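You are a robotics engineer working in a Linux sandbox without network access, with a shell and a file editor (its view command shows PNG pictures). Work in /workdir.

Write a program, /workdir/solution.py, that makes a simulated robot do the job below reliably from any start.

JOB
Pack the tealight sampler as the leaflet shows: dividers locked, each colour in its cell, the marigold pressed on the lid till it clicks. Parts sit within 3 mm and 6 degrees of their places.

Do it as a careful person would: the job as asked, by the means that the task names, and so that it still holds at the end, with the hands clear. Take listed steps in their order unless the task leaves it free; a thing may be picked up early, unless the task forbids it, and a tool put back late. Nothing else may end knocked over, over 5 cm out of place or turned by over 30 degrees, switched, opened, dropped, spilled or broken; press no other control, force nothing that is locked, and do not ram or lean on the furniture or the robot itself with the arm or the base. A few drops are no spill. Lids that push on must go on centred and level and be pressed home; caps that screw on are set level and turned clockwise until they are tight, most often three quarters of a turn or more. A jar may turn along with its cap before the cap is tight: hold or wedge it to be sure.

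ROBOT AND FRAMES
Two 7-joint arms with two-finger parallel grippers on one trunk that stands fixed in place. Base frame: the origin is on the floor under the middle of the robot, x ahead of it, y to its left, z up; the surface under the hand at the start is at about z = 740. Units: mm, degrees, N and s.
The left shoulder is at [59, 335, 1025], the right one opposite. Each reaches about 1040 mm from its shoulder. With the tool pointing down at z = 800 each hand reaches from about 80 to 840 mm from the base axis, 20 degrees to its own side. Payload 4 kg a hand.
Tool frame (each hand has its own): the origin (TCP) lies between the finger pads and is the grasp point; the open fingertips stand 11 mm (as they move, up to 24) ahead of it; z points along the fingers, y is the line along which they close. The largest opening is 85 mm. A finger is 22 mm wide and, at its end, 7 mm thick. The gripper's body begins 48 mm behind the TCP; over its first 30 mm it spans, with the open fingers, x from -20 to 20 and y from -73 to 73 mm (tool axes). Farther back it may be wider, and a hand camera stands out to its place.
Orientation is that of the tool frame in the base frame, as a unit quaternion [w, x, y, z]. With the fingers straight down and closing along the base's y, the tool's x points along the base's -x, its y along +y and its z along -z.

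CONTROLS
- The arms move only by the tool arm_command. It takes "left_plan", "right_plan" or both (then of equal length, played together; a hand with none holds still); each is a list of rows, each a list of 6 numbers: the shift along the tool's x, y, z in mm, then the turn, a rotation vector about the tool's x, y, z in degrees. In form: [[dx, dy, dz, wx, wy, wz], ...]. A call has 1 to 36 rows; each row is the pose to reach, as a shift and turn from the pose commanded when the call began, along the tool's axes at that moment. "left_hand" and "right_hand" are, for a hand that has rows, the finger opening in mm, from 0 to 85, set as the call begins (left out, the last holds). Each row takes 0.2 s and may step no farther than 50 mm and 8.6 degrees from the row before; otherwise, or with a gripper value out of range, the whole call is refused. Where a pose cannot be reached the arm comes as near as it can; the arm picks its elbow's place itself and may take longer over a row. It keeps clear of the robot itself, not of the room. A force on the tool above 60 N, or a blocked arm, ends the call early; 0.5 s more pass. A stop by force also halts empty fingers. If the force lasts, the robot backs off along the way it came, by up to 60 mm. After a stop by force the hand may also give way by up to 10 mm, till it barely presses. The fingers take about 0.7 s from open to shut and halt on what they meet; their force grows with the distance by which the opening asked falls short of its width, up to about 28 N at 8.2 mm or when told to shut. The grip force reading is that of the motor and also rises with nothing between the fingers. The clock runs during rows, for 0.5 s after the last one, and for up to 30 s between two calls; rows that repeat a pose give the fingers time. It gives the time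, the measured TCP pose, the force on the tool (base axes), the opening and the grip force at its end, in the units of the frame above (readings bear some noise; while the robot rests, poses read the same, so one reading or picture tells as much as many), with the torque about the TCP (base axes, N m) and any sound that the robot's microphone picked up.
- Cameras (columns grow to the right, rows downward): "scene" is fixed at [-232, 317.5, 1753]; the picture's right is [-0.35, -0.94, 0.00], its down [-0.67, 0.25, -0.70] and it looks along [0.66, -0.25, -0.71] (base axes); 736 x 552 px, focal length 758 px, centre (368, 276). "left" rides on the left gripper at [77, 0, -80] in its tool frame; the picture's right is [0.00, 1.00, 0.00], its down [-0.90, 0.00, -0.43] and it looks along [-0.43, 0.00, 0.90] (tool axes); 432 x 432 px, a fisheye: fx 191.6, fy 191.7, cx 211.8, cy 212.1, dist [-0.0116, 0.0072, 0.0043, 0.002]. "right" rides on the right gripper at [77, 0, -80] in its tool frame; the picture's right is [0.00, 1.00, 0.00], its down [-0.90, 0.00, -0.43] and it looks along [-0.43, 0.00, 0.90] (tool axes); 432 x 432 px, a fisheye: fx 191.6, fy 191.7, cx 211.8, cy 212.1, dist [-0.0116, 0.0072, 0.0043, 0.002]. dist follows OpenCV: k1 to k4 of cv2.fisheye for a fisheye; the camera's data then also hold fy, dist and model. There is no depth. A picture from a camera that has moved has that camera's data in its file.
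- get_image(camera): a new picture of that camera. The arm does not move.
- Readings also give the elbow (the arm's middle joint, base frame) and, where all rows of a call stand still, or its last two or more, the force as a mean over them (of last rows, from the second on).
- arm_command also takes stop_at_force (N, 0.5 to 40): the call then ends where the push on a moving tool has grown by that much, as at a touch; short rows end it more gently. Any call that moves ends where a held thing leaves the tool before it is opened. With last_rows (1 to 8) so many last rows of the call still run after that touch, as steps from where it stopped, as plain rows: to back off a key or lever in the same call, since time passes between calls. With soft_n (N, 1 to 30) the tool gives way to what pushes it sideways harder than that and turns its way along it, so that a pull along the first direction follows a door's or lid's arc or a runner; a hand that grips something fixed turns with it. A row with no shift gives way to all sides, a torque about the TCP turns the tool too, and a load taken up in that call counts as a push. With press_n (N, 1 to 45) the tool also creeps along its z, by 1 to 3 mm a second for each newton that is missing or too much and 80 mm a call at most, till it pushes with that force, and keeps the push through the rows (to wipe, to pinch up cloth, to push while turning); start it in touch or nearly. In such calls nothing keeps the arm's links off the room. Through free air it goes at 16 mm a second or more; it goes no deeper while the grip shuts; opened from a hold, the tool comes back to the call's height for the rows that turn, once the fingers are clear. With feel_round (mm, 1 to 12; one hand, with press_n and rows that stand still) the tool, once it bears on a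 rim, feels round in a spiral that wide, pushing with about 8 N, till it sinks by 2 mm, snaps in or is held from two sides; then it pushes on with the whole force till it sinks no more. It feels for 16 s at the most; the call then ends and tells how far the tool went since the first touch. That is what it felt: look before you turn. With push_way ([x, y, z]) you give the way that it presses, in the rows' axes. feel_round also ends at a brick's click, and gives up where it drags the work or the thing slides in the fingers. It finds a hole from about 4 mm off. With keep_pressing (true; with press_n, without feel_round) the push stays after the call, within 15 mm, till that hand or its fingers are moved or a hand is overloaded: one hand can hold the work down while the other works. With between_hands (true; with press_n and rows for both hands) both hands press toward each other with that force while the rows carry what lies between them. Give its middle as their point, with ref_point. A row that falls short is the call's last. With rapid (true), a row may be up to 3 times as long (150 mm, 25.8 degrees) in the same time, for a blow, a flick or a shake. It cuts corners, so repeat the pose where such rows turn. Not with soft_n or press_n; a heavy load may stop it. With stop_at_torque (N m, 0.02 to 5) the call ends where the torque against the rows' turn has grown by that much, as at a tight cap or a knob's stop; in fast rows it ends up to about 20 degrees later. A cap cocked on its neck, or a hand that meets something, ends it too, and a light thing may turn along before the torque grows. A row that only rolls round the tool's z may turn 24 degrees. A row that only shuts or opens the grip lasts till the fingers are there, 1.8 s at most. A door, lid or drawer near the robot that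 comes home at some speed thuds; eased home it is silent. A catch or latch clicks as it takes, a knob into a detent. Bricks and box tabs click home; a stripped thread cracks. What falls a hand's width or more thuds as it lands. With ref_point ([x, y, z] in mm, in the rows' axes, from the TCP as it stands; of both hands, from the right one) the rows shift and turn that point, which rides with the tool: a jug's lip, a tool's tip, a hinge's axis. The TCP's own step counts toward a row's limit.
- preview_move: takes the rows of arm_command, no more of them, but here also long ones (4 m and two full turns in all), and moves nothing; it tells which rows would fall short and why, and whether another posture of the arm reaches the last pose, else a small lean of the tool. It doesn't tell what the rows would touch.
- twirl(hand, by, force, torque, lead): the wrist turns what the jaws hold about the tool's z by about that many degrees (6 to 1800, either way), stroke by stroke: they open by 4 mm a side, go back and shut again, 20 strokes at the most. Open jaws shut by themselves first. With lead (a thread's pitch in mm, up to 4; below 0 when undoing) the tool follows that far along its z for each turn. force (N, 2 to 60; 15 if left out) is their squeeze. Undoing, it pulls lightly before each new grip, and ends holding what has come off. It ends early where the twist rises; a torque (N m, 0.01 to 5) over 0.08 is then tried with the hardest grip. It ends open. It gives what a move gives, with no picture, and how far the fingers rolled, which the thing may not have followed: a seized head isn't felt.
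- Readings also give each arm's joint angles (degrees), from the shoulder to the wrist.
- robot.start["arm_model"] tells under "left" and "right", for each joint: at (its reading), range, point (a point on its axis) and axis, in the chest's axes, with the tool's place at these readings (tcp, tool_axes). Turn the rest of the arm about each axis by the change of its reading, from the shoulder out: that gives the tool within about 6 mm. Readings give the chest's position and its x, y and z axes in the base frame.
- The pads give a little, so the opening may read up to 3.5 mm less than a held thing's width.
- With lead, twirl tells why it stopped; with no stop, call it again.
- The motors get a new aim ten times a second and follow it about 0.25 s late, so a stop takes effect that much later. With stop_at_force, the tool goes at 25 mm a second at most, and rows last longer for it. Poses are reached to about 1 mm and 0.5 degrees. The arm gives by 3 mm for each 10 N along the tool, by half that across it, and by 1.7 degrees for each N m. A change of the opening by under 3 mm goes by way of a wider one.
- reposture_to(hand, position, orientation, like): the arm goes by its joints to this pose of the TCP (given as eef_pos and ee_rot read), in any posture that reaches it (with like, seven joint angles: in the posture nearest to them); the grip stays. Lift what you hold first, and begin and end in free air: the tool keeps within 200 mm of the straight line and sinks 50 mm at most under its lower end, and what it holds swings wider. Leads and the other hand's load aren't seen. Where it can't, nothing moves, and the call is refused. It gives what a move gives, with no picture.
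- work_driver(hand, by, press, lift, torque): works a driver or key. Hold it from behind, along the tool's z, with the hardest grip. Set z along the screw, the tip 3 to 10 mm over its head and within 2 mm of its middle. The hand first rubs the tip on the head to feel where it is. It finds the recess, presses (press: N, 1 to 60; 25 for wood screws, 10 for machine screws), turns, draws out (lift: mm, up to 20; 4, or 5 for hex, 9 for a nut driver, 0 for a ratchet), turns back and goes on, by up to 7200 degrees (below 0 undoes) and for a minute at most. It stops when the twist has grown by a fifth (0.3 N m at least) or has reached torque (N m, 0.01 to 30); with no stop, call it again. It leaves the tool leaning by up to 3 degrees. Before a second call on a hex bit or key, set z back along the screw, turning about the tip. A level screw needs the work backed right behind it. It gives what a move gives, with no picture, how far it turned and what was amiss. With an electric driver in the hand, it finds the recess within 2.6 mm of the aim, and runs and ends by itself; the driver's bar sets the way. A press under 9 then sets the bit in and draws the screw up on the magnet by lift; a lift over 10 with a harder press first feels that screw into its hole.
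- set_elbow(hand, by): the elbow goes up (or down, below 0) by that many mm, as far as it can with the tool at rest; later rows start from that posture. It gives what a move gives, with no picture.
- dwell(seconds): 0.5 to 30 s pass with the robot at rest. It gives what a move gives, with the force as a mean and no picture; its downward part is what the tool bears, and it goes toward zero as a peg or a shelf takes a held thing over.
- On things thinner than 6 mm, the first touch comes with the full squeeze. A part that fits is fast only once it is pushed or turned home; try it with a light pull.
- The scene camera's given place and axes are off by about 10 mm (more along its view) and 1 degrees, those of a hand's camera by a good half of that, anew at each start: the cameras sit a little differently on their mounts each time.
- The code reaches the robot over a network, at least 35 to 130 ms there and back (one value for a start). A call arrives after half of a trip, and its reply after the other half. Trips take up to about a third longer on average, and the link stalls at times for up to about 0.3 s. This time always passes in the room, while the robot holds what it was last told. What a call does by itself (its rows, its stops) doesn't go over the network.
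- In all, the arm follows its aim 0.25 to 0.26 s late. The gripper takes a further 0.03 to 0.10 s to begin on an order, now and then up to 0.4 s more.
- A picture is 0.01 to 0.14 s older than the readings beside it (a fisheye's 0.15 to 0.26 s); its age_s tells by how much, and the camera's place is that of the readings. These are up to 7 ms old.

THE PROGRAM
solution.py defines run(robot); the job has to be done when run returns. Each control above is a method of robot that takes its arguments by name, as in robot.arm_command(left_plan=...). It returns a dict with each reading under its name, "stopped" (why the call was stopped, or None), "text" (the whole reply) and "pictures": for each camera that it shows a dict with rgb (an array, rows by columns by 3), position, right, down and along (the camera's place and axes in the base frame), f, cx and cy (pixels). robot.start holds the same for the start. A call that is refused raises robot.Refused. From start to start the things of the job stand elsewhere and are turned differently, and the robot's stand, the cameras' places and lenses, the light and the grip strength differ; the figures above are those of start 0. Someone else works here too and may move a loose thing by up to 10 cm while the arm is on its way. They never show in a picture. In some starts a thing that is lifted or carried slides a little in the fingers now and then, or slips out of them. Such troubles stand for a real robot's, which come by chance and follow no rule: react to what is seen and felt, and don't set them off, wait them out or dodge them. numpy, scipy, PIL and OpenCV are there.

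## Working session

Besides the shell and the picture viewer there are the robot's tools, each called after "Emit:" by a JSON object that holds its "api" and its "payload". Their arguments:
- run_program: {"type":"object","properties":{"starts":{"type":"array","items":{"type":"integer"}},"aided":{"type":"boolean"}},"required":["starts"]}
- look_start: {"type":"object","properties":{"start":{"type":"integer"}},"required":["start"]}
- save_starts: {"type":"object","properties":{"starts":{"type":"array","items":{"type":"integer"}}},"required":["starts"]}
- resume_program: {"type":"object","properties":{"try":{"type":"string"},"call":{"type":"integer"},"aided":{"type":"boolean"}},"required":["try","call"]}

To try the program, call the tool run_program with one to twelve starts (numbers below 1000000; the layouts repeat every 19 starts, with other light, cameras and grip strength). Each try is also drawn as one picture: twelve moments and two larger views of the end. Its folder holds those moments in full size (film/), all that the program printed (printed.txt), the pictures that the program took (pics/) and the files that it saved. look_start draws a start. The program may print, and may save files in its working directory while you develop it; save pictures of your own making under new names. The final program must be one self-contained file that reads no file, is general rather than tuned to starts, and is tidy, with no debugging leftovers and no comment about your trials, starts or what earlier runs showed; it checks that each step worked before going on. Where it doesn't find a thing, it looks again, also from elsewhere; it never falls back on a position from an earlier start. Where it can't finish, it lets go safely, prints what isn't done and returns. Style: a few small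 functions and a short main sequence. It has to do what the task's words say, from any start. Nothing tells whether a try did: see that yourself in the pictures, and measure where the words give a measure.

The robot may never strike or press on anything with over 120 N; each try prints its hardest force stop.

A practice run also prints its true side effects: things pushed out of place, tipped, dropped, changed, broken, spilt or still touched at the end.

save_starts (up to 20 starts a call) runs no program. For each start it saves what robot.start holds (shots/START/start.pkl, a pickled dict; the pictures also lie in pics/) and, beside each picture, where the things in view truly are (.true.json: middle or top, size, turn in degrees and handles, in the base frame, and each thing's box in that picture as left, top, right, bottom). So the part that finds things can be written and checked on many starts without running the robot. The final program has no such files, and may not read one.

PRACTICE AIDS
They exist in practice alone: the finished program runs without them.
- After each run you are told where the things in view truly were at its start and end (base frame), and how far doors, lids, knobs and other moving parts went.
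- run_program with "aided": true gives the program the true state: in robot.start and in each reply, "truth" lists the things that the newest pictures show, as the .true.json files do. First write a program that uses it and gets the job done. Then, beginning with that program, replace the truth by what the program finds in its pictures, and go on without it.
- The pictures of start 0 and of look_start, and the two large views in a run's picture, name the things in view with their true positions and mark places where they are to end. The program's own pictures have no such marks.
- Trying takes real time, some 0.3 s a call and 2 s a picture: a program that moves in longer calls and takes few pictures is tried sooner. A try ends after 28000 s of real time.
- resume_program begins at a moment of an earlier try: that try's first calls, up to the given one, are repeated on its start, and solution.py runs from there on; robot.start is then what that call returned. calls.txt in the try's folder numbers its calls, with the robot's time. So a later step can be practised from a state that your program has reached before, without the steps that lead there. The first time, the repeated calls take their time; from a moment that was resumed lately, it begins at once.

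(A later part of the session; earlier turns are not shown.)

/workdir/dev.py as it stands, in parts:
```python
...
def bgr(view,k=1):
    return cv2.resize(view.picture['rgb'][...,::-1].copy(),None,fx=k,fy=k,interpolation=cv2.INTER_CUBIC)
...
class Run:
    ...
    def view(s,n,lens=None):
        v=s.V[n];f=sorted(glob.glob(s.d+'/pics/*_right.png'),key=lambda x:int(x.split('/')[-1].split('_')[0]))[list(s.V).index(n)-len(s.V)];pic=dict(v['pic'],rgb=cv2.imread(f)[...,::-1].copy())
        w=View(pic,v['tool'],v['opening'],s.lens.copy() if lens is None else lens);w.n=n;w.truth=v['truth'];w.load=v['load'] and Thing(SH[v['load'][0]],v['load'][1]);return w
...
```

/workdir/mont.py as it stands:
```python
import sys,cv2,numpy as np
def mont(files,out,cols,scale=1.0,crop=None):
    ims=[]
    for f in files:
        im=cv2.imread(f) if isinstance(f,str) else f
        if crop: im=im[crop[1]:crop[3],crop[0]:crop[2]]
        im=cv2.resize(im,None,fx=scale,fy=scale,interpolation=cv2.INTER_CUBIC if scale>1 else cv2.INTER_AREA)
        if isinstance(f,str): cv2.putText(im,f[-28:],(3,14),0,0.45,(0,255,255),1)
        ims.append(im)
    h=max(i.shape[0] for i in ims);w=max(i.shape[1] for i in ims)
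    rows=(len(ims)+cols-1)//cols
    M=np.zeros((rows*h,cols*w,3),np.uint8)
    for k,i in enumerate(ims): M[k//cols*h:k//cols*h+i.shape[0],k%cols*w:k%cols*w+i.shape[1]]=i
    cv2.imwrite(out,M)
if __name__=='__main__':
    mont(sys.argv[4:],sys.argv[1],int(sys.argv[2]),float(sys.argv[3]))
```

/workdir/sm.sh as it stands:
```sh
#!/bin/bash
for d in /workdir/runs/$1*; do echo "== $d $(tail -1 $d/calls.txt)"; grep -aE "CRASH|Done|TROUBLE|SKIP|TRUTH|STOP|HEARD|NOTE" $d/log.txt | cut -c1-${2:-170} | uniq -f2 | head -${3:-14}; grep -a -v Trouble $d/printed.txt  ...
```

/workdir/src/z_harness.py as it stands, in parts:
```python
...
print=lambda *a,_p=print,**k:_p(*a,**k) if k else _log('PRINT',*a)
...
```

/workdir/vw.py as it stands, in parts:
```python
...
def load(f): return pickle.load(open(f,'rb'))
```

Emit:
{"api": "run_program", "payload": {"starts": [0,1,4,7,8,9,10,11,13,16,17,18], "aided": true}}

```text
start 0: the program ran to its end; ended at 286 s after 131 calls; force stops 0; side effects: none; picture: runs/024_start0/film.png
truly, at the start (base frame, mm): sampler tray middle [710.0, -68.0, 758.0], turned -45.0 degrees; long divider middle [590.0, -188.0, 760.0], turned -45.0 degrees; long divider middle [618.0, -160.0, 760.0], turned -45.0 degrees; short divider middle [737.0, -286.0, 760.0], turned 45.0 degrees; short divider middle [767.0, -315.0, 760.0], turned 45.0 degrees; short divider middle [796.0, -345.0, 760.0], turned 45.0 degrees; rose tealight middle [410.0, -4.0, 756.0], turned -66.0 degrees; lavender tealight middle [535.0, -48.0, 756.0], turned -146.0 degrees; mint tealight middle [467.0, 140.0, 756.0], turned 38.0 degrees; rose tealight middle [563.0, 48.0, 756.0], turned 8.0 degrees; lavender tealight middle [315.0, -2.0, 754.0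], turned -95.0 degrees; mint tealight middle [411.0, -102.0, 754.0], turned -122.0 degrees; mint tealight middle [551.0, 156.0, 756.0], turned -67.0 degrees; lavender tealight middle [608.0, 224.0, 754.0], turned 94.0 degrees; rose tealight middle [528.0, 278.0, 756.0], turned 44.0 degrees; mint tealight middle [659.0, 113.0, 756.0], turned 149.0 degrees
truly, at the end (base frame, mm): sampler tray middle [703.0, -73.0, 758.0], turned -45.0 degrees; long divider middle [590.0, -188.0, 760.0], turned -45.0 degrees; long divider middle [687.0, -88.0, 759.0], turned -45.0 degrees; short divider middle [737.0, -286.0, 760.0], turned 45.0 degrees; short divider middle [767.0, -315.0, 760.0], turned 45.0 degrees; short divider middle [796.0, -345.0, 760.0], turned 45.0 degrees; rose tealight middle [410.0, -4.0, 756.0], turned -66.0 degrees; lavender tealight middle [535.0, -48.0, 756.0], turned -146.0 degrees; mint tealight middle [467.0, 140.0, 756.0], turned 38.0 degrees; rose tealight middle [563.0, 48.0, 756.0], turned 8.0 degrees; lavender tealight middle [315.0, -2.0, 754.0], turned -95.0 degrees; mint tealight middle [411.0, -102.0, 754.0], turned -122.0 degrees; mint tealight middle [551.0, 156.0, 756.0], turned -67.0 degrees; lavender tealight middle [608.0, 224.0, 754.0], turned 94.0 degrees; rose tealight middle [528.0, 278.0, 756.0], turned 44.0 degrees; mint tealight middle [659.0, 113.0, 756.0], turned 149.0 degrees

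start 1: the program ran to its end; ended at 679 s after 361 calls; force stops 0; side effects: none; picture: runs/024_start1/film.png
truly, at the start (base frame, mm): sampler tray middle [484.0, -515.0, 758.0], turned 78.0 degrees; long divider middle [284.0, -450.0, 760.0], turned -90.0 degrees; long divider middle [324.0, -450.0, 760.0], turned -90.0 degrees; short divider middle [319.0, -623.0, 760.0], turned 0.0 degrees; short divider middle [319.0, -665.0, 760.0], turned 0.0 degrees; short divider middle [319.0, -707.0, 760.0], turned 0.0 degrees; rose tealight middle [221.0, -421.0, 754.0], turned -142.0 degrees; lavender tealight middle [518.0, -287.0, 756.0], turned -94.0 degrees; mint tealight middle [585.0, -182.0, 755.0], turned -119.0 degrees; rose tealight middle [223.0, -85.0, 755.0], turned 26.0 degrees; lavender tealight middle [346.0, -77.0, 756.0], turned 60.0 degrees; mint tealight middle [585.0, -107.0, 755.0], turned -120.0 degrees; mint tealight middle [299.0, -162.0, 756.0], turned 147.0 degrees; lavender tealight middle [465.0, -64.0, 756.0], turned -21.0 degrees; rose tealight middle [379.0, -306.0, 756.0], turned 1.0 degrees; mint tealight middle [244.0, -579.0, 756.0], turned 154.0 degrees
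truly, at the end (base frame, mm): sampler tray middle [488.0, -519.0, 758.0], turned 78.0 degrees; long divider middle [510.0, -524.0, 759.0], turned -102.0 degrees; long divider middle [466.0, -515.0, 759.0], turned -102.0 degrees; short divider middle [488.0, -519.0, 759.0], turned -12.0 degrees; short divider middle [479.0, -563.0, 759.0], turned -12.0 degrees; short divider middle [498.0, -476.0, 759.0], turned -12.0 degrees; rose tealight middle [432.0, -578.0, 759.0], turned -146.0 degrees; lavender tealight middle [440.0, -533.0, 759.0], turned -101.0 degrees; mint tealight middle [485.0, -541.0, 759.0], turned -95.0 degrees; rose tealight middle [545.0, -461.0, 759.0], turned 19.0 degrees; lavender tealight middle [538.0, -505.0, 759.0], turned 59.0 degrees; mint tealight middle [529.0, -551.0, 759.0], turned -123.0 degrees; mint tealight middle [493.0, -496.0, 759.0], turned 141.0 degrees; lavender tealight middle [504.0, -452.0, 759.0], turned -18.0 degrees; rose tealight middle [459.0, -443.0, 759.0], turned 0.0 degrees; mint tealight middle [448.0, -489.0, 759.0], turned 154.0 degrees

start 4: the program ran to its end; ended at 814 s after 418 calls; force stops 0; side effects: none; picture: runs/024_start4/film.png
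truly, at the start (base frame, mm): sampler tray middle [550.0, -429.0, 758.0], turned -94.0 degrees; long divider middle [384.0, -400.0, 760.0], turned -90.0 degrees; long divider middle [424.0, -400.0, 760.0], turned -90.0 degrees; short divider middle [419.0, -573.0, 760.0], turned 0.0 degrees; short divider middle [419.0, -615.0, 760.0], turned 0.0 degrees; short divider middle [419.0, -657.0, 760.0], turned 0.0 degrees; rose tealight middle [603.0, -236.0, 756.0], turned -56.0 degrees; lavender tealight middle [686.0, -108.0, 754.0], turned 30.0 degrees; mint tealight middle [447.0, -13.0, 756.0], turned 115.0 degrees; rose tealight middle [325.0, -133.0, 755.0], turned -179.0 degrees; lavender tealight middle [506.0, -93.0, 756.0], turned 105.0 degrees; mint tealight middle [324.0, -202.0, 755.0], turned 46.0 degrees; mint tealight middle [621.0, -154.0, 756.0], turned -161.0 degrees; lavender tealight middle [515.0, 1.0, 754.0], turned -67.0 degrees; rose tealight middle [349.0, -16.0, 756.0], turned 114.0 degrees; mint tealight middle [323.0, -347.0, 755.0], turned 4.0 degrees
truly, at the end (base frame, mm): sampler tray middle [603.0, -444.0, 758.0], turned -95.0 degrees; long divider middle [626.0, -447.0, 759.0], turned -95.0 degrees; long divider middle [581.0, -442.0, 759.0], turned -95.0 degrees; short divider middle [603.0, -444.0, 759.0], turned -5.0 degrees; short divider middle [599.0, -489.0, 759.0], turned -6.0 degrees; short divider middle [607.0, -400.0, 759.0], turned -5.0 degrees; rose tealight middle [554.0, -509.0, 759.0], turned -52.0 degrees; lavender tealight middle [595.0, -513.0, 759.0], turned 29.0 degrees; mint tealight middle [647.0, -471.0, 759.0], turned 132.0 degrees; rose tealight middle [641.0, -517.0, 759.0], turned -147.0 degrees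; lavender tealight middle [610.0, -375.0, 759.0], turned 110.0 degrees; mint tealight middle [607.0, -422.0, 759.0], turned 71.0 degrees; mint tealight middle [601.0, -467.0, 759.0], turned -152.0 degrees; lavender tealight middle [649.0, -428.0, 759.0], turned -95.0 degrees; rose tealight middle [653.0, -381.0, 759.0], turned 108.0 degrees; mint tealight middle [562.0, -417.0, 759.0], turned 6.0 degrees

start 7: the program ran to its end; ended at 278 s after 133 calls; force stops 0; side effects: none; picture: runs/024_start7/film.png
truly, at the start (base frame, mm): sampler tray middle [694.0, 35.0, 758.0], turned 50.0 degrees; long divider middle [590.0, -117.0, 760.0], turned -45.0 degrees; long divider middle [618.0, -89.0, 760.0], turned -45.0 degrees; short divider middle [737.0, -215.0, 760.0], turned 45.0 degrees; short divider middle [767.0, -245.0, 760.0], turned 45.0 degrees; short divider middle [796.0, -274.0, 760.0], turned 45.0 degrees; rose tealight middle [481.0, -98.0, 754.0], turned 41.0 degrees; lavender tealight middle [302.0, 134.0, 756.0], turned -168.0 degrees; mint tealight middle [582.0, 295.0, 756.0], turned 125.0 degrees; rose tealight middle [619.0, 233.0, 756.0], turned 37.0 degrees; lavender tealight middle [530.0, 50.0, 756.0], turned -131.0 degrees; mint tealight middle [483.0, 87.0, 756.0], turned 14.0 degrees; mint tealight middle [533.0, 334.0, 756.0], turned -139.0 degrees; lavender tealight middle [340.0, 57.0, 756.0], turned 136.0 degrees; rose tealight middle [423.0, 275.0, 755.0], turned -126.0 degrees; mint tealight middle [500.0, -32.0, 756.0], turned -131.0 degrees
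truly, at the end (base frame, mm): sampler tray middle [690.0, 29.0, 758.0], turned 69.0 degrees; long divider middle [590.0, -117.0, 760.0], turned -45.0 degrees; long divider middle [619.0, -87.0, 765.0], turned -45.0 degrees; short divider middle [737.0, -215.0, 760.0], turned 45.0 degrees; short divider middle [767.0, -245.0, 760.0], turned 45.0 degrees; short divider middle [796.0, -274.0, 760.0], turned 45.0 degrees; rose tealight middle [481.0, -98.0, 754.0], turned 41.0 degrees; lavender tealight middle [302.0, 134.0, 756.0], turned -168.0 degrees; mint tealight middle [582.0, 295.0, 756.0], turned 125.0 degrees; rose tealight middle [619.0, 233.0, 756.0], turned 37.0 degrees; lavender tealight middle [530.0, 50.0, 756.0], turned -131.0 degrees; mint tealight middle [483.0, 87.0, 756.0], turned 14.0 degrees; mint tealight middle [533.0, 334.0, 756.0], turned -139.0 degrees; lavender tealight middle [340.0, 57.0, 756.0], turned 136.0 degrees; rose tealight middle [423.0, 275.0, 755.0], turned -126.0 degrees; mint tealight middle [500.0, -32.0, 756.0], turned -131.0 degrees

start 8: the program ran to its end; ended at 286 s after 142 calls; force stops 0; side effects: none; picture: runs/024_start8/film.png
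truly, at the start (base frame, mm): sampler tray middle [713.0, 64.0, 758.0], turned 13.0 degrees; long divider middle [582.0, -45.0, 760.0], turned -44.0 degrees; long divider middle [609.0, -16.0, 760.0], turned -44.0 degrees; short divider middle [731.0, -140.0, 760.0], turned 46.0 degrees; short divider middle [761.0, -169.0, 760.0], turned 46.0 degrees; short divider middle [791.0, -198.0, 760.0], turned 46.0 degrees; rose tealight middle [378.0, 285.0, 756.0], turned -152.0 degrees; lavender tealight middle [466.0, 75.0, 756.0], turned 105.0 degrees; mint tealight middle [586.0, 246.0, 756.0], turned -51.0 degrees; rose tealight middle [446.0, 371.0, 756.0], turned -111.0 degrees; lavender tealight middle [512.0, 220.0, 756.0], turned 49.0 degrees; mint tealight middle [599.0, 333.0, 756.0], turned -139.0 degrees; mint tealight middle [655.0, 220.0, 756.0], turned 101.0 degrees; lavender tealight middle [396.0, 105.0, 756.0], turned -101.0 degrees; rose tealight middle [460.0, 253.0, 756.0], turned -170.0 degrees; mint tealight middle [521.0, 112.0, 756.0], turned -37.0 degrees
truly, at the end (base frame, mm): sampler tray middle [689.0, 88.0, 758.0], turned -6.0 degrees; long divider middle [582.0, -45.0, 760.0], turned -44.0 degrees; long divider middle [691.0, 111.0, 759.0], turned -6.0 degrees; short divider middle [731.0, -140.0, 760.0], turned 46.0 degrees; short divider middle [761.0, -169.0, 760.0], turned 46.0 degrees; short divider middle [791.0, -198.0, 760.0], turned 46.0 degrees; rose tealight middle [378.0, 285.0, 756.0], turned -152.0 degrees; lavender tealight middle [466.0, 75.0, 756.0], turned 105.0 degrees; mint tealight middle [586.0, 246.0, 756.0], turned -51.0 degrees; rose tealight middle [446.0, 371.0, 756.0], turned -111.0 degrees; lavender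 tealight middle [512.0, 220.0, 756.0], turned 49.0 degrees; mint tealight middle [599.0, 333.0, 756.0], turned -139.0 degrees; mint tealight middle [655.0, 220.0, 756.0], turned 101.0 degrees; lavender tealight middle [396.0, 105.0, 756.0], turned -101.0 degrees; rose tealight middle [460.0, 253.0, 756.0], turned -170.0 degrees; mint tealight middle [521.0, 112.0, 756.0], turned -37.0 degrees

start 9: the program ran to its end; ended at 349 s after 172 calls; force stops 0; side effects: none; picture: runs/024_start9/film.png
truly, at the start (base frame, mm): sampler tray middle [710.0, -68.0, 758.0], turned -45.0 degrees; long divider middle [590.0, -188.0, 760.0], turned -45.0 degrees; long divider middle [618.0, -160.0, 760.0], turned -45.0 degrees; short divider middle [737.0, -286.0, 760.0], turned 45.0 degrees; short divider middle [767.0, -315.0, 760.0], turned 45.0 degrees; short divider middle [796.0, -345.0, 760.0], turned 45.0 degrees; rose tealight middle [462.0, 102.0, 756.0], turned -129.0 degrees; lavender tealight middle [562.0, 202.0, 756.0], turned -176.0 degrees; mint tealight middle [477.0, 210.0, 756.0], turned -18.0 degrees; rose tealight middle [308.0, 51.0, 756.0], turned 169.0 degrees; lavender tealight middle [455.0, -91.0, 756.0], turned -95.0 degrees; mint tealight middle [626.0, 143.0, 756.0], turned -98.0 degrees; mint tealight middle [383.0, 5.0, 756.0], turned -2.0 degrees; lavender tealight middle [622.0, 59.0, 756.0], turned -125.0 degrees; rose tealight middle [735.0, 56.0, 756.0], turned 52.0 degrees; mint tealight middle [408.0, 187.0, 756.0], turned 70.0 degrees
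truly, at the end (base frame, mm): sampler tray middle [711.0, -68.0, 758.0], turned -45.0 degrees; long divider middle [727.0, -52.0, 759.0], turned -45.0 degrees; long divider middle [695.0, -84.0, 759.0], turned -45.0 degrees; short divider middle [711.0, -68.0, 759.0], turned 45.0 degrees; short divider middle [765.0, -316.0, 760.0], turned 45.0 degrees; short divider middle [796.0, -345.0, 760.0], turned 45.0 degrees; rose tealight middle [462.0, 102.0, 756.0], turned -129.0 degrees; lavender tealight middle [562.0, 202.0, 756.0], turned -176.0 degrees; mint tealight middle [477.0, 210.0, 756.0], turned -18.0 degrees; rose tealight middle [308.0, 51.0, 756.0], turned 169.0 degrees; lavender tealight middle [455.0, -91.0, 756.0], turned -95.0 degrees; mint tealight middle [627.0, 143.0, 756.0], turned -98.0 degrees; mint tealight middle [383.0, 5.0, 756.0], turned -2.0 degrees; lavender tealight middle [622.0, 59.0, 756.0], turned -125.0 degrees; rose tealight middle [735.0, 56.0, 756.0], turned 52.0 degrees; mint tealight middle [407.0, 187.0, 755.0], turned 70.0 degrees

start 10: the program ran to its end; ended at 769 s after 411 calls; force stops 0; side effects: none; picture: runs/024_start10/film.png
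truly, at the start (base frame, mm): sampler tray middle [504.0, 0.0, 758.0], turned -90.0 degrees; long divider middle [334.0, 0.0, 760.0], turned -90.0 degrees; long divider middle [374.0, 0.0, 760.0], turned -90.0 degrees; short divider middle [369.0, -173.0, 760.0], turned 0.0 degrees; short divider middle [369.0, -215.0, 760.0], turned 0.0 degrees; short divider middle [369.0, -257.0, 760.0], turned 0.0 degrees; rose tealight middle [644.0, 275.0, 753.0], turned 119.0 degrees; lavender tealight middle [466.0, 156.0, 756.0], turned 46.0 degrees; mint tealight middle [400.0, 208.0, 756.0], turned 91.0 degrees; rose tealight middle [363.0, 370.0, 756.0], turned 74.0 degrees; lavender tealight middle [479.0, 288.0, 756.0], turned -23.0 degrees; mint tealight middle [283.0, -9.0, 756.0], turned -100.0 degrees; mint tealight middle [547.0, 150.0, 756.0], turned -107.0 degrees; lavender tealight middle [427.0, 394.0, 756.0], turned 133.0 degrees; rose tealight middle [537.0, 375.0, 756.0], turned -16.0 degrees; mint tealight middle [274.0, -85.0, 755.0], turned -3.0 degrees
truly, at the end (base frame, mm): sampler tray middle [505.0, 0.0, 758.0], turned -89.0 degrees; long divider middle [527.0, -1.0, 759.0], turned -89.0 degrees; long divider middle [482.0, -1.0, 759.0], turned -89.0 degrees; short divider middle [505.0, 0.0, 759.0], turned 1.0 degrees; short divider middle [506.0, -45.0, 759.0], turned 1.0 degrees; short divider middle [504.0, 44.0, 759.0], turned 0.0 degrees; rose tealight middle [461.0, -70.0, 759.0], turned 62.0 degrees; lavender tealight middle [463.0, -22.0, 759.0], turned 54.0 degrees; mint tealight middle [505.0, 22.0, 759.0], turned 99.0 degrees; rose tealight middle [550.0, 70.0, 759.0], turned 64.0 degrees; lavender tealight middle [504.0,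 68.0, 759.0], turned -27.0 degrees; mint tealight middle [505.0, -22.0, 759.0], turned -101.0 degrees; mint tealight middle [460.0, 23.0, 759.0], turned -105.0 degrees; lavender tealight middle [549.0, 23.0, 759.0], turned 156.0 degrees; rose tealight middle [550.0, -69.0, 759.0], turned 1.0 degrees; mint tealight middle [552.0, -24.0, 759.0], turned -1.0 degrees

start 11: the program ran to its end; ended at 303 s after 148 calls; force stops 0; side effects: none; picture: runs/024_start11/film.png
truly, at the start (base frame, mm): sampler tray middle [733.0, -53.0, 758.0], turned -27.0 degrees; long divider middle [590.0, -188.0, 760.0], turned -45.0 degrees; long divider middle [618.0, -160.0, 760.0], turned -45.0 degrees; short divider middle [737.0, -286.0, 760.0], turned 45.0 degrees; short divider middle [767.0, -315.0, 760.0], turned 45.0 degrees; short divider middle [796.0, -345.0, 760.0], turned 45.0 degrees; rose tealight middle [475.0, 16.0, 756.0], turned 16.0 degrees; lavender tealight middle [398.0, 183.0, 754.0], turned 117.0 degrees; mint tealight middle [559.0, 153.0, 756.0], turned -37.0 degrees; rose tealight middle [668.0, 128.0, 756.0], turned 143.0 degrees; lavender tealight middle [605.0, 64.0, 756.0], turned 88.0 degrees; mint tealight middle [549.0, -238.0, 754.0], turned 107.0 degrees; mint tealight middle [393.0, 65.0, 756.0], turned 143.0 degrees; lavender tealight middle [601.0, -288.0, 754.0], turned 106.0 degrees; rose tealight middle [626.0, 213.0, 753.0], turned -106.0 degrees; mint tealight middle [421.0, -91.0, 756.0], turned 167.0 degrees
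truly, at the end (base frame, mm): sampler tray middle [730.0, -55.0, 758.0], turned -26.0 degrees; long divider middle [740.0, -35.0, 759.0], turned -26.0 degrees; long divider middle [719.0, -75.0, 759.0], turned -26.0 degrees; short divider middle [737.0, -286.0, 760.0], turned 45.0 degrees; short divider middle [767.0, -315.0, 760.0], turned 45.0 degrees; short divider middle [796.0, -345.0, 760.0], turned 45.0 degrees; rose tealight middle [475.0, 16.0, 756.0], turned 16.0 degrees; lavender tealight middle [398.0, 183.0, 754.0], turned 117.0 degrees; mint tealight middle [559.0, 153.0, 756.0], turned -37.0 degrees; rose tealight middle [668.0, 128.0, 756.0], turned 143.0 degrees; lavender tealight middle [605.0, 64.0, 756.0], turned 88.0 degrees; mint tealight middle [549.0, -238.0, 754.0], turned 107.0 degrees; mint tealight middle [393.0, 65.0, 756.0], turned 143.0 degrees; lavender tealight middle [601.0, -288.0, 754.0], turned 106.0 degrees; rose tealight middle [626.0, 213.0, 753.0], turned -106.0 degrees; mint tealight middle [421.0, -91.0, 756.0], turned 167.0 degrees

start 13: the program ran to its end; ended at 313 s after 148 calls; force stops 0; side effects: none; picture: runs/024_start13/film.png
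truly, at the start (base frame, mm): sampler tray middle [479.0, -499.0, 758.0], turned 4.0 degrees; long divider middle [280.0, -450.0, 760.0], turned -90.0 degrees; long divider middle [320.0, -450.0, 760.0], turned -90.0 degrees; short divider middle [314.0, -623.0, 760.0], turned 0.0 degrees; short divider middle [314.0, -665.0, 760.0], turned 0.0 degrees; short divider middle [313.0, -707.0, 760.0], turned 0.0 degrees; rose tealight middle [379.0, -100.0, 756.0], turned -169.0 degrees; lavender tealight middle [513.0, -379.0, 756.0], turned 168.0 degrees; mint tealight middle [446.0, -63.0, 756.0], turned 90.0 degrees; rose tealight middle [428.0, -168.0, 756.0], turned 171.0 degrees; lavender tealight middle [506.0, -219.0, 756.0], turned -147.0 degrees; mint tealight middle [223.0, -148.0, 755.0], turned -148.0 degrees; mint tealight middle [529.0, -71.0, 756.0], turned -17.0 degrees; lavender tealight middle [380.0, -339.0, 756.0], turned 68.0 degrees; rose tealight middle [271.0, -84.0, 756.0], turned 27.0 degrees; mint tealight middle [304.0, -578.0, 756.0], turned 163.0 degrees
truly, at the end (base frame, mm): sampler tray middle [478.0, -508.0, 758.0], turned 4.0 degrees; long divider middle [479.0, -530.0, 759.0], turned 4.0 degrees; long divider middle [477.0, -485.0, 759.0], turned 4.0 degrees; short divider middle [314.0, -623.0, 760.0], turned 0.0 degrees; short divider middle [314.0, -665.0, 760.0], turned 0.0 degrees; short divider middle [313.0, -707.0, 760.0], turned 0.0 degrees; rose tealight middle [379.0, -100.0, 756.0], turned -169.0 degrees; lavender tealight middle [513.0, -379.0, 756.0], turned 168.0 degrees; mint tealight middle [446.0, -63.0, 756.0], turned 90.0 degrees; rose tealight middle [428.0, -168.0, 756.0], turned 171.0 degrees;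 lavender tealight middle [506.0, -219.0, 756.0], turned -147.0 degrees; mint tealight middle [223.0, -148.0, 755.0], turned -148.0 degrees; mint tealight middle [529.0, -71.0, 756.0], turned -17.0 degrees; lavender tealight middle [380.0, -339.0, 756.0], turned 68.0 degrees; rose tealight middle [271.0, -84.0, 756.0], turned 27.0 degrees; mint tealight middle [304.0, -578.0, 756.0], turned 163.0 degrees

start 16: the program ran to its end; ended at 319 s after 148 calls; force stops 0; side effects: none; picture: runs/024_start16/film.png
truly, at the start (base frame, mm): sampler tray middle [733.0, -42.0, 758.0], turned 138.0 degrees; long divider middle [590.0, -188.0, 760.0], turned -45.0 degrees; long divider middle [618.0, -160.0, 760.0], turned -45.0 degrees; short divider middle [737.0, -286.0, 760.0], turned 45.0 degrees; short divider middle [767.0, -315.0, 760.0], turned 45.0 degrees; short divider middle [796.0, -345.0, 760.0], turned 45.0 degrees; rose tealight middle [414.0, 175.0, 756.0], turned -28.0 degrees; lavender tealight middle [600.0, -69.0, 756.0], turned 104.0 degrees; mint tealight middle [570.0, 295.0, 748.0], turned -123.0 degrees; rose tealight middle [653.0, 105.0, 756.0], turned -13.0 degrees; lavender tealight middle [465.0, 235.0, 756.0], turned 49.0 degrees; mint tealight middle [485.0, 154.0, 756.0], turned -138.0 degrees; mint tealight middle [523.0, -216.0, 753.0], turned 48.0 degrees; lavender tealight middle [613.0, 47.0, 756.0], turned -58.0 degrees; rose tealight middle [532.0, 92.0, 756.0], turned 98.0 degrees; mint tealight middle [584.0, 124.0, 756.0], turned -48.0 degrees
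truly, at the end (base frame, mm): sampler tray middle [732.0, -41.0, 758.0], turned 138.0 degrees; long divider middle [747.0, -25.0, 759.0], turned -42.0 degrees; long divider middle [716.0, -58.0, 759.0], turned -42.0 degrees; short divider middle [737.0, -286.0, 760.0], turned 45.0 degrees; short divider middle [767.0, -315.0, 760.0], turned 45.0 degrees; short divider middle [796.0, -345.0, 760.0], turned 45.0 degrees; rose tealight middle [414.0, 175.0, 756.0], turned -28.0 degrees; lavender tealight middle [600.0, -69.0, 756.0], turned 104.0 degrees; mint tealight middle [570.0, 295.0, 748.0], turned -123.0 degrees; rose tealight middle [653.0, 105.0, 756.0], turned -13.0 degrees; lavender tealight middle [465.0, 235.0, 756.0], turned 49.0 degrees; mint tealight middle [485.0, 154.0, 756.0], turned -138.0 degrees; mint tealight middle [523.0, -216.0, 753.0], turned 48.0 degrees; lavender tealight middle [613.0, 47.0, 756.0], turned -58.0 degrees; rose tealight middle [532.0, 92.0, 756.0], turned 98.0 degrees; mint tealight middle [584.0, 124.0, 756.0], turned -48.0 degrees

start 17: the program ran to its end; ended at 672 s after 367 calls; force stops 0; side effects: none; picture: runs/024_start17/film.png
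truly, at the start (base frame, mm): sampler tray middle [743.0, -71.0, 758.0], turned 125.0 degrees; long divider middle [590.0, -188.0, 760.0], turned -45.0 degrees; long divider middle [618.0, -160.0, 760.0], turned -45.0 degrees; short divider middle [737.0, -286.0, 760.0], turned 45.0 degrees; short divider middle [767.0, -315.0, 760.0], turned 45.0 degrees; short divider middle [796.0, -345.0, 760.0], turned 45.0 degrees; rose tealight middle [582.0, 77.0, 756.0], turned -105.0 degrees; lavender tealight middle [506.0, 135.0, 756.0], turned 71.0 degrees; mint tealight middle [484.0, 255.0, 756.0], turned -107.0 degrees; rose tealight middle [314.0, 33.0, 756.0], turned -139.0 degrees; lavender tealight middle [662.0, 120.0, 756.0], turned 117.0 degrees; mint tealight middle [544.0, -26.0, 756.0], turned -84.0 degrees; mint tealight middle [425.0, -108.0, 755.0], turned 164.0 degrees; lavender tealight middle [512.0, -197.0, 755.0], turned 69.0 degrees; rose tealight middle [457.0, -17.0, 756.0], turned 91.0 degrees; mint tealight middle [404.0, 165.0, 756.0], turned -110.0 degrees
truly, at the end (base frame, mm): sampler tray middle [708.0, -97.0, 758.0], turned 134.0 degrees; long divider middle [725.0, -82.0, 759.0], turned -46.0 degrees; long divider middle [693.0, -113.0, 759.0], turned -46.0 degrees; short divider middle [708.0, -97.0, 759.0], turned 44.0 degrees; short divider middle [740.0, -129.0, 759.0], turned 44.0 degrees; short divider middle [678.0, -65.0, 759.0], turned 44.0 degrees; rose tealight middle [723.0, -177.0, 759.0], turned -109.0 degrees; lavender tealight middle [660.0, -47.0, 759.0], turned 82.0 degrees; mint tealight middle [756.0, -82.0, 759.0], turned -105.0 degrees; rose tealight middle [693.0, -17.0, 759.0], turned -128.0 degrees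; lavender tealight middle [757.0, -147.0, 759.0], turned 124.0 degrees; mint tealight middle [661.0, -112.0, 759.0], turned -76.0 degrees; mint tealight middle [723.0, -111.0, 759.0], turned -112.0 degrees; lavender tealight middle [691.0, -142.0, 759.0], turned 128.0 degrees; rose tealight middle [628.0, -79.0, 759.0], turned 94.0 degrees; mint tealight middle [693.0, -80.0, 759.0], turned -103.0 degrees

start 18: the program ran to its end; ended at 392 s after 189 calls; force stops 0; side effects: none; picture: runs/024_start18/film.png
truly, at the start (base frame, mm): sampler tray middle [490.0, -477.0, 758.0], turned 97.0 degrees; long divider middle [334.0, -450.0, 760.0], turned -90.0 degrees; long divider middle [374.0, -450.0, 760.0], turned -90.0 degrees; short divider middle [369.0, -623.0, 760.0], turned 0.0 degrees; short divider middle [369.0, -665.0, 760.0], turned 0.0 degrees; short divider middle [369.0, -707.0, 760.0], turned 0.0 degrees; rose tealight middle [583.0, -253.0, 756.0], turned 72.0 degrees; lavender tealight middle [626.0, -85.0, 756.0], turned -91.0 degrees; mint tealight middle [580.0, -152.0, 756.0], turned 94.0 degrees; rose tealight middle [480.0, -312.0, 756.0], turned 79.0 degrees; lavender tealight middle [644.0, -157.0, 753.0], turned 125.0 degrees; mint tealight middle [271.0, -284.0, 754.0], turned 67.0 degrees; mint tealight middle [494.0, -241.0, 756.0], turned -100.0 degrees; lavender tealight middle [275.0, -155.0, 756.0], turned 140.0 degrees; rose tealight middle [346.0, -172.0, 756.0], turned 125.0 degrees; mint tealight middle [513.0, -182.0, 756.0], turned -177.0 degrees
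truly, at the end (base frame, mm): sampler tray middle [491.0, -480.0, 758.0], turned 96.0 degrees; long divider middle [513.0, -478.0, 759.0], turned -84.0 degrees; long divider middle [468.0, -482.0, 759.0], turned -84.0 degrees; short divider middle [490.0, -480.0, 759.0], turned 6.0 degrees; short divider middle [495.0, -525.0, 759.0], turned 5.0 degrees; short divider middle [370.0, -707.0, 760.0], turned 0.0 degrees; rose tealight middle [583.0, -253.0, 756.0], turned 72.0 degrees; lavender tealight middle [626.0, -85.0, 756.0], turned -91.0 degrees; mint tealight middle [580.0, -152.0, 756.0], turned 94.0 degrees; rose tealight middle [480.0, -312.0, 756.0], turned 79.0 degrees; lavender tealight middle [644.0, -157.0, 753.0], turned 125.0 degrees; mint tealight middle [271.0, -284.0, 754.0], turned 67.0 degrees; mint tealight middle [494.0, -241.0, 756.0], turned -100.0 degrees; lavender tealight middle [275.0, -155.0, 755.0], turned 140.0 degrees; rose tealight middle [346.0, -172.0, 756.0], turned 125.0 degrees; mint tealight middle [513.0, -182.0, 756.0], turned -177.0 degrees
```

```bash
cd /workdir; sed -i 's/grep -aE "TROUBLE/grep -aE "CRASH|Done|TROUBLE/; s/|FORCE|/|/' sm.sh; ./sm.sh 024 130 9
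```

```text
== /workdir/runs/024_start0 131 286.1 s arm_command
  39  101 TROUBLE the long divider does not sit in its slot [ 24  66   8  42  -7  72 -63]
  57  138 TROUBLE the fallen long divider was not found [ 30  46  10  72  -8  64 -68]
  75  175 TROUBLE the fallen long divider was not found [ 31  46  10  72  -8  64 -68]
  93  212 TROUBLE the fallen long divider was not found [ 30  46   9  71  -7  64 -68]
 111  248 TROUBLE the fallen long divider was not found [ 30  46  10  71  -8  64 -67]
 129  284 TROUBLE the fallen long divider was not found [ 30  46   9  71  -7  64 -68]
 129  284 TROUBLE lock_divider [ 30  46   9  71  -7  64 -68]
 131  286 NOTE cpu 41 {'t_arm': 243, 't_rep': 6, 't_get': 96}
== /workdir/runs/024_start1 361 679.3 s get_image
 146  305 TROUBLE the rose tealight was not gripped well [ -3  38 -27 121  28  32 -44]
 357  674    HEARD snap 
 361  679 PRINT Done.
 361  679 NOTE cpu 40 {'t_arm': 835, 't_rep': 7, 't_get': 142}
== /workdir/runs/024_start10 411 769.0 s arm_command
 330  607 TROUBLE the arm did not get where it was sent [-47  33 -16 110  15  38  53]
 333  612 TROUBLE the arm did not get where it was sent [-29   3 -17 114  -2  52  10]
 352  651    STOP stopped in row 19 (right hand): the arm was blocked (upper arm on something outside); the commanded pose is now 
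 352  651 TROUBLE the arm did not get where it was sent [-60  40 -42 109  38  45  28]
 371  690    STOP stopped in row 14 (right hand): the arm was blocked (upper arm on something outside); the commanded pose is now 
 371  690 TROUBLE the arm did not get where it was sent [-48  48 -56 104  49  55   1]
 390  729    STOP stopped in row 14 (right hand): the arm was blocked (upper arm on something outside); the commanded pose is now 
 390  729 TROUBLE the arm did not get where it was sent [-46  51 -61 104  53  58  -7]
 409  767    STOP stopped in row 13 (right hand): the arm was blocked (upper arm on something outside); the commanded pose is now 
== /workdir/runs/024_start11 148 303.4 s arm_command
  56  133 TROUBLE the long divider does not sit in its slot [ 36  68  16  42   2  60 -58]
  74  167 TROUBLE the fallen long divider was not found [ 28  54   9  54  -8  72 -52]
  92  200 TROUBLE the fallen long divider was not found [ 28  54   9  54  -8  72 -51]
 110  234 TROUBLE the fallen long divider was not found [ 28  54   8  54  -7  72 -52]
 128  268 TROUBLE the fallen long divider was not found [ 28  54   9  54  -8  72 -52]
 146  302 TROUBLE the fallen long divider was not found [ 28  54   8  54  -7  72 -52]
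 146  302 TROUBLE lock_divider [ 28  54   8  54  -7  72 -52]
 148  303 NOTE cpu 41 {'t_arm': 303, 't_rep': 7, 't_get': 96}
== /workdir/runs/024_start13 148 312.6 s arm_command
  56  140 TROUBLE the long divider does not sit in its slot [-44  45 -31 102  33  43   0]
  74  175 TROUBLE the fallen long divider was not found [-61  36 -59 115  40  52  -6]
  92  209 TROUBLE the fallen long divider was not found [-64  37 -63 116  42  54  -9]
 110  242 TROUBLE the fallen long divider was not found [-63  38 -62 116  43  54  -9]
 128  276 TROUBLE the fallen long divider was not found [-64  38 -63 116  43  54  -9]
 146  311 TROUBLE the fallen long divider was not found [-64  37 -63 116  42  54  -8]
 146  311 TROUBLE lock_divider [-64  37 -63 116  42  54  -8]
 148  313 NOTE cpu 43 {'t_arm': 289, 't_rep': 7, 't_get': 97}
== /workdir/runs/024_start16 148 319.4 s arm_command
  56  138 TROUBLE the long divider does not sit in its slot [ 38  74  18  28   7  72 -77]
  74  174 TROUBLE the fallen long divider was not found [ 30  56   8  50  -7  74 -68]
  92  210 TROUBLE the fallen long divider was not found [ 30  56   6  49  -5  75 -70]
 110  246 TROUBLE the fallen long divider was not found [ 28  56   2  50  -2  75 -71]
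 128  282 TROUBLE the fallen long divider was not found [ 27  56  -1  50   1  74 -72]
 146  318 TROUBLE the fallen long divider was not found [ 25  56  -6  49   5  75 -74]
 146  318 TROUBLE lock_divider [ 25  56  -6  49   5  75 -74]
 148  319 NOTE cpu 44 {'t_arm': 303, 't_rep': 7, 't_get': 97}
== /workdir/runs/024_start17 367 671.9 s arm_command
 227  433    STOP stopped in row 9 (right hand): the held thing left the tool; the commanded pose is now the measured one
 227  433 TROUBLE the lavender tealight left the fingers [ 28  60  -8  50   8  71 -12]
 330  604    STOP stopped in row 13 (right hand): the held thing left the tool; the commanded pose is now the measured one
 330  604 TROUBLE the mint tealight left the fingers [ 23  67 -24  37  16  69  36]
 366  670 TROUBLE the place for the lid is out of reach [ 16  82  20  22  16  37 -50]
 366  670 TROUBLE close_lid [ 16  82  20  22  16  37 -50]
 366  670 TROUBLE the place for the lid is out of reach [ 16  82  20  22  16  37 -50]
 367  672 NOTE cpu 44 {'t_arm': 780, 't_rep': 7, 't_get': 144}
== /workdir/runs/024_start18 189 392.0 s arm_command
  97  217 TROUBLE the short divider left the fingers [-68  45 -28  96  27  46  28]
 115  252 TROUBLE the fallen short divider was not found [-89  35 -52 112  35  50  25]
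 133  287 TROUBLE the fallen short divider was not found [-92  37 -58 112  40  53  20]
 151  321 TROUBLE the fallen short divider was not found [-92  39 -60 112  42  54  18]
 169  356 TROUBLE the fallen short divider was not found [-93  39 -60 112  42  55  18]
 187  390 TROUBLE the fallen short divider was not found [-93  39 -61 112  42  55  18]
 187  390 TROUBLE lock_divider [-93  39 -61 112  42  55  18]
 189  392 NOTE cpu 44 {'t_arm': 406, 't_rep': 4, 't_get': 109}
== /workdir/runs/024_start4 418 814.1 s get_image
  22   59 TROUBLE the views of the tray do not agree [-19  39 -26  86  40  75  48]
 358  696 TROUBLE the fingers met something on their way to the marigold [-68  61 -31  67  30  60  15]
 382  745 TROUBLE the fingers met something on their way to the marigold [-73  65 -44  67  43  65  38]
 414  808    HEARD snap [-1.1, -0.6, -1.5]
 414  808    STOP stopped in row 6 (right hand): it sank and bears again, or is held from two sides; the commanded pose is now the
 418  814 PRINT Done.
 418  814 NOTE cpu 54 {'t_arm': 954, 't_rep': 5, 't_get': 189}
== /workdir/runs/024_start7 133 278.3 s arm_command
  41   98    STOP stopped in row 3 (right hand): the held thing left the tool; the commanded pose is now the measured one
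  41   98 TROUBLE the long divider left the fingers [ 32  50  14  70  -7  59 -65]
  59  133 TROUBLE the fallen long divider was not found [ 36  37  13  89 -10  55 -68]
  77  169 TROUBLE the fallen long divider was not found [ 36  38  12  88  -9  56 -68]
  95  205 TROUBLE the fallen long divider was not found [ 35  38  11  88  -8  56 -69]
 113  241 TROUBLE the fallen long divider was not found [ 34  37  10  89  -7  54 -70]
 131  276 TROUBLE the fallen long divider was not found [ 34  37   9  89  -6  54 -71]
 131  276 TROUBLE lock_divider [ 34  37   9  89  -6  54 -71]
 133  278 NOTE cpu 36 {'t_arm': 236, 't_rep': 7, 't_get': 98}
== /workdir/runs/024_start8 142 286.2 s arm_command
  50  119 TROUBLE the long divider does not sit in its slot [ 43  70   9  35   7  61 -51]
  68  153 TROUBLE the fallen long divider was not found [ 46  72   6  17   2  84 -46]
  86  186 TROUBLE the fallen long divider was not found [ 46  72   8  17   0  84 -46]
 104  219 TROUBLE the fallen long divider was not found [ 46  72   9  17  -1  85 -46]
 122  251 TROUBLE the fallen long divider was not found [ 47  72  12  18  -4  84 -46]
 140  284 TROUBLE the fallen long divider was not found [ 46  73  13  13  -6  87 -46]
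 140  284 TROUBLE lock_divider [ 46  73  13  13  -6  87 -46]
 142  286 NOTE cpu 38 {'t_arm': 268, 't_rep': 7, 't_get': 101}
== /workdir/runs/024_start9 172 348.8 s arm_command
  80  180 TROUBLE the short divider left the fingers [ -4  67 -12  39   7  71  42]
  98  215 TROUBLE the fallen short divider was not found [ -6  49 -14  66  12  66  42]
 116  248 TROUBLE the fallen short divider was not found [ -7  49 -17  66  14  67  40]
 134  281 TROUBLE the fallen short divider was not found [ -8  50 -18  65  15  67  40]
 152  314 TROUBLE the fallen short divider was not found [ -8  50 -20  65  17  67  38]
 170  347 TROUBLE the fallen short divider was not found [ -9  50 -22  66  18  67  37]
 170  347 TROUBLE lock_divider [ -9  50 -22  66  18  67  37]
 172  349 NOTE cpu 43 {'t_arm': 348, 't_rep': 5, 't_get': 101}
```

```bash
cd /workdir && for s in 0 8 11 13 16; do grep -a -B4 -m1 "does not sit" runs/024_start$s/log.txt | cut -c1-150 | grep -v "plan\|TROUBLE"; done; grep -ah "touch 6" runs/024_start{1,4,9,10,17,18}/log.txt | awk '{printf "%s ",$6}'; echo; python3 - <<'E'
from dev import *
for s,n0 in ((7,41),(9,80),(18,97),(17,227),(17,330),(1,146)):
    R=Run(f'024_start{s}/'[:-1]) if s!=1 else None
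    D=pickle.load(open(f'runs/024_start{s}/dev.pkl','rb'));print('start',s)
    for c in D['calls']:
        if n0-2<=c[0]<=n0 and c[1]=='arm_command': print(' ',c[0],c[3]['clock'],c[3]['right_eef_pos'],c[3]['right_finger_gap'],c[3]['right_grip_force'],c[3]['right_force'],(c[3].get('stopped')or'')[:30])
E
```

```text
  31   77   fit still_there tray q1.00 [710 -67 769 135   0] d [ 0.5  0.  -0. ] vs true [-0.2  0.7  0.6] yaw 0.0 tilt 0 
  33   85   sway 2.5 left 0.3 err [ 1.4 -0.7 -0.7 -0.1  0.2 -0. ] gap 1.9
  37   94   fit measure_tray tray q1.00 [710 -67 769 135   0] d [ 0.9 -0.2  0.2] vs true [-0.4  0.1  0.6] yaw 0.2 tilt 0 
  39  101   touch 6 left -4.7  err [-0.4  0.   4.7  0.   0.1  0.2] gap 0.0 q [  8  42  -7  72 -63]
  42   99   fit still_there tray q0.99 [688  91 769  -6   0] d [-1.1 -0.4  0. ] vs true [-0.5 -0.8  1. ] yaw -0.4 tilt 0 
  44  107   sway 2.5 left -0.7 err [ 1.3 -0.6  1.3  0.2  0.2  0.2] gap 2.1
  48  113   fit measure_tray tray q1.00 [691  91 769  -6   0] d [1.2 0.2 0. ] vs true [-0.2 -0.5  1. ] yaw -0.4 tilt 0 
  50  119   touch 6 left -2.6  err [-0.2 -0.3  2.7  0.2  0.1  0.2] gap 0.0 q [  9  35   7  61 -51]
  48  112   fit still_there tray q1.00 [733 -52 770 153   0] d [ 0.3  0.2 -0. ] vs true [0.2 0.4 1.2] yaw 0.3 tilt 0 
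  50  119   sway 2.5 left -0.9 err [-0.  -0.4  1.   0.1  0.2 -0. ] gap 1.8
  54  126   fit measure_tray tray q1.00 [733 -52 770 153   0] d [0.2 0.1 0.1] vs true [0.2 0.4 1.2] yaw 0.5 tilt 0 
  56  133   touch 6 left -2.7  err [ 0.4  0.   3.  -0.2 -0.1  0.2] gap 0.0 q [ 16  42   2  60 -58]
  48  122   fit still_there tray q1.00 [ 478 -499  768    4    0] d [ 0.2 -0.3 -0.1] vs true [ 0.1 -0.  -0.4] yaw 0.0 tilt 0 
  50  129   sway 2.5 left 2.9 err [-0.8  0.7 -2.7  0.1 -0.2 -0.2] gap 2.0
  54  135   fit measure_tray tray q1.00 [ 478 -499  768    4    0] d [-0.3  0.2  0.4] vs true [-0.5  0.4 -0.4] yaw 0.5 tilt 0 
  56  140   touch 6 left -4.5 stopped err [-0.7  0.6  4.5  0.2 -0.2 -0. ] gap 0.2 q [-31 102  33  43   0]
  48  116   fit still_there tray q0.99 [733 -42 769 138   0] d [ 0.1  0.6 -0.1] vs true [-0.5 -0.4  0.6] yaw -0.0 tilt 0 
  50  123   sway 2.5 left -0.2 err [-0.2 -1.   0.1 -0.1  0.   0.1] gap 1.8
  54  131   fit measure_tray tray q1.00 [733 -41 769 138   0] d [ 0.7 -0.4 -0.2] vs true [-0.3 -0.3  0.6] yaw -0.2 tilt 0 
  56  138   touch 6 left -2.4  err [-0.5 -0.8  2.5  0.1 -0.1 -0. ] gap 0.0 q [ 18  28   7  72 -77]
0.5 0.5 0.4 0.5 0.1 -1.2 -0.7 -0.6 7.1 -0.6 -0.9 -0.1 -0.6 -0.3 -0.7 -0.9 -0.5 -0.9 -1.4 -0.6 -1.2 -0.6 -1.0 -0.8 -0.1 -0.2 -0.3 -0.2 
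start 7
  39 95.1 [619.1, -89.2, 784.6] 2.0 16.6 [-1.9, -1.0, 1.3] 
  40 96.5 [619.5, -87.9, 802.9] 2.9 0.1 [-0.2, -1.3, 0.3] 
  41 97.6 [618.6, -88.2, 830.9] 0.1 17.6 [0.0, 0.0, 0.4] stopped in row 3 (right hand):
start 9
  78 177.9 [767.3, -316.5, 783.0] 17.6 0.1 [-0.3, 0.3, -0.2] 
  79 179.3 [767.9, -315.1, 783.7] 2.1 18.9 [-1.0, 1.2, 1.3] 
  80 180.5 [767.1, -315.0, 800.5] 0.0 20.8 [0.4, -0.1, -0.5] 
start 18
  95 214.1 [369.9, -706.2, 782.2] 17.9 0.0 [-0.9, -0.2, 0.2] 
  96 215.5 [369.7, -706.5, 782.4] 2.1 19.6 [-0.1, -0.3, 0.1] 
  97 216.8 [370.0, -706.5, 801.0] 0.0 20.0 [-0.3, 0.0, 1.1] 
start 17
  225 429.7 [504.9, 134.8, 776.4] 37.8 36.9 [-0.3, -0.4, 0.3] 
  226 430.9 [504.4, 135.5, 794.3] 37.8 36.7 [0.1, -0.4, 0.3] 
  227 433.2 [622.6, 12.9, 825.0] 0.0 27.6 [1.0, -3.0, 0.5] stopped in row 9 (right hand):
start 17
  328 599.6 [484.0, 258.1, 781.3] 37.2 37.8 [0.5, 0.4, -0.4] 
  329 600.9 [483.9, 258.1, 799.9] 37.2 38.0 [0.2, 0.2, 0.2] 
  330 604.0 [677.3, 64.8, 827.6] 0.0 30.1 [2.6, -2.8, -0.5] stopped in row 13 (right hand)
start 1
  144 301.5 [381.9, -227.7, 795.2] 50.4 0.1 [0.6, -0.4, -0.2] 
  145 303.7 [382.7, -226.0, 776.6] 50.4 0.2 [-0.2, 0.2, -0.1] 
  146 305.1 [382.5, -226.1, 776.9] 0.2 23.8 [0.7, -0.3, -0.7] 
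```

```bash
cd /workdir && sed -i 's/s.d=sorted(glob.glob(f.\/workdir\/runs\/{d}\*.))\[0\]/s.d=sorted(glob.glob(f"\/workdir\/runs\/{d}*"))[0]/' dev.py && python3 - <<'E'
from dev import *
ims=[]
for s,n0 in ((7,59),(9,98),(18,115)):
    R=Run(f'024_start{s}');ims+=[bgr(R.view(n)) for n in (n0-4,n0-2,n0)]
    print([t for t in R.V[n0]['truth'] if 'divider' in t['name'] and t['tilt']>0])
mont(ims,'m.png',3)
E
sed -n '/STEP close_lid/,$p' runs/024_start10/log.txt | cut -c1-150 | head -30
```

```text
[]
[{'name': 'short divider', 'centre': [711.0, -68.0, 759.0], 'size': [132.0, 2.0, 16.0], 'yaw': 45.0, 'tilt': 2, 'foot_top_z': [751.0, 767.0]}]
[]
 306  552 STEP close_lid
 306  552 PICK lid
 306  552   plan lean 0 skew 0 span 519 effort 0.0
 308  556   search ribbon 0.30(581,-343)
 308  556   fit <genexpr> lid q0.89 [ 582 -342  760   48    5] d [ 1.   0.1 -2.7  4.6 -0.1 -0.1]  
 308  556   fit <genexpr> lid q0.89 [ 582 -343  760   48    5] d [12.9  0.1 -2.7  4.7 -0.2 -0. ]  
 308  556   fit <genexpr> lid q0.89 [ 582 -342  760   48    5] d [-10.9   0.1  -2.7   4.6  -0.   -0.1]  
 308  556   plan lean 0 skew 0 span 547 effort 0.0
 310  561   fit <genexpr> lid q0.82 [ 582 -343  761   48    5] d [ 0.1 -0.2  0.4  0.  -0.  -0.1]  
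 310  561   fit <genexpr> lid q0.82 [ 582 -343  761   48    5] d [12.1 -0.2  0.4 -0.  -0.  -0.1]  
 310  561   fit <genexpr> lid q0.82 [ 582 -343  761   48    5] d [-11.9  -0.2   0.4   0.   -0.   -0.1]  
 310  561   plan lean 0 skew 0 span 547 effort 0.0
 312  565   touch 3 left -0.5  err [ 0.1  2.   0.4 -0.2  0.1 -0.2] gap 43.7 q [-22  84  17  52  38]
 316  572   fit measure_load lid q0.88 [504  -2 794  91   0] d [ 0.1 -0.4  0.9 -0.3 -0.   0.3]  
 318  579   sway 2.5 left 3.4 err [ 1.2  0.6 -3.4 -0.2 -0.2  0.1] gap 15.9
 319  582    FORCE [-3.0, -3.2, 15.0]
 319  582   sway 15 left -0.5 err [ 2.   1.2  0.5 -0.3  0.   0.3] gap 15.9
 325  596   fit <genexpr> lid q0.92 [505   0 771  91   0] d [ 1.6 -0.7  0.6  0.1 -0.  -0.2]  
 325  596   fit <genexpr> lid q0.91 [505   0 771  91   0] d [13.5 -0.7  0.6  0.1 -0.1 -0.2]  
 325  596   fit <genexpr> lid q0.92 [505   0 771  91   0] d [-10.3  -0.7   0.6   0.    0.1  -0.2]  
 325  596 STEP press_marigold
 329  601 PICK marigold
 329  601   plan lean 0 skew 0 span 452 effort 0.0
 330  607    FORCE [4.6, 11.2, 2.1]
 330  607 TROUBLE the arm did not get where it was sent [-47  33 -16 110  15  38  53]
 330  607 PRINT Trouble: the arm did not get where it was sent
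 331  608    FORCE [4.3, 11.0, 1.0]
 332  608    FORCE [5.3, 11.7, 2.1]
 333  612 TROUBLE the arm did not get where it was sent [-29   3 -17 114  -2  52  10]
 333  612 PRINT Trouble: the arm did not get where it was sent
```

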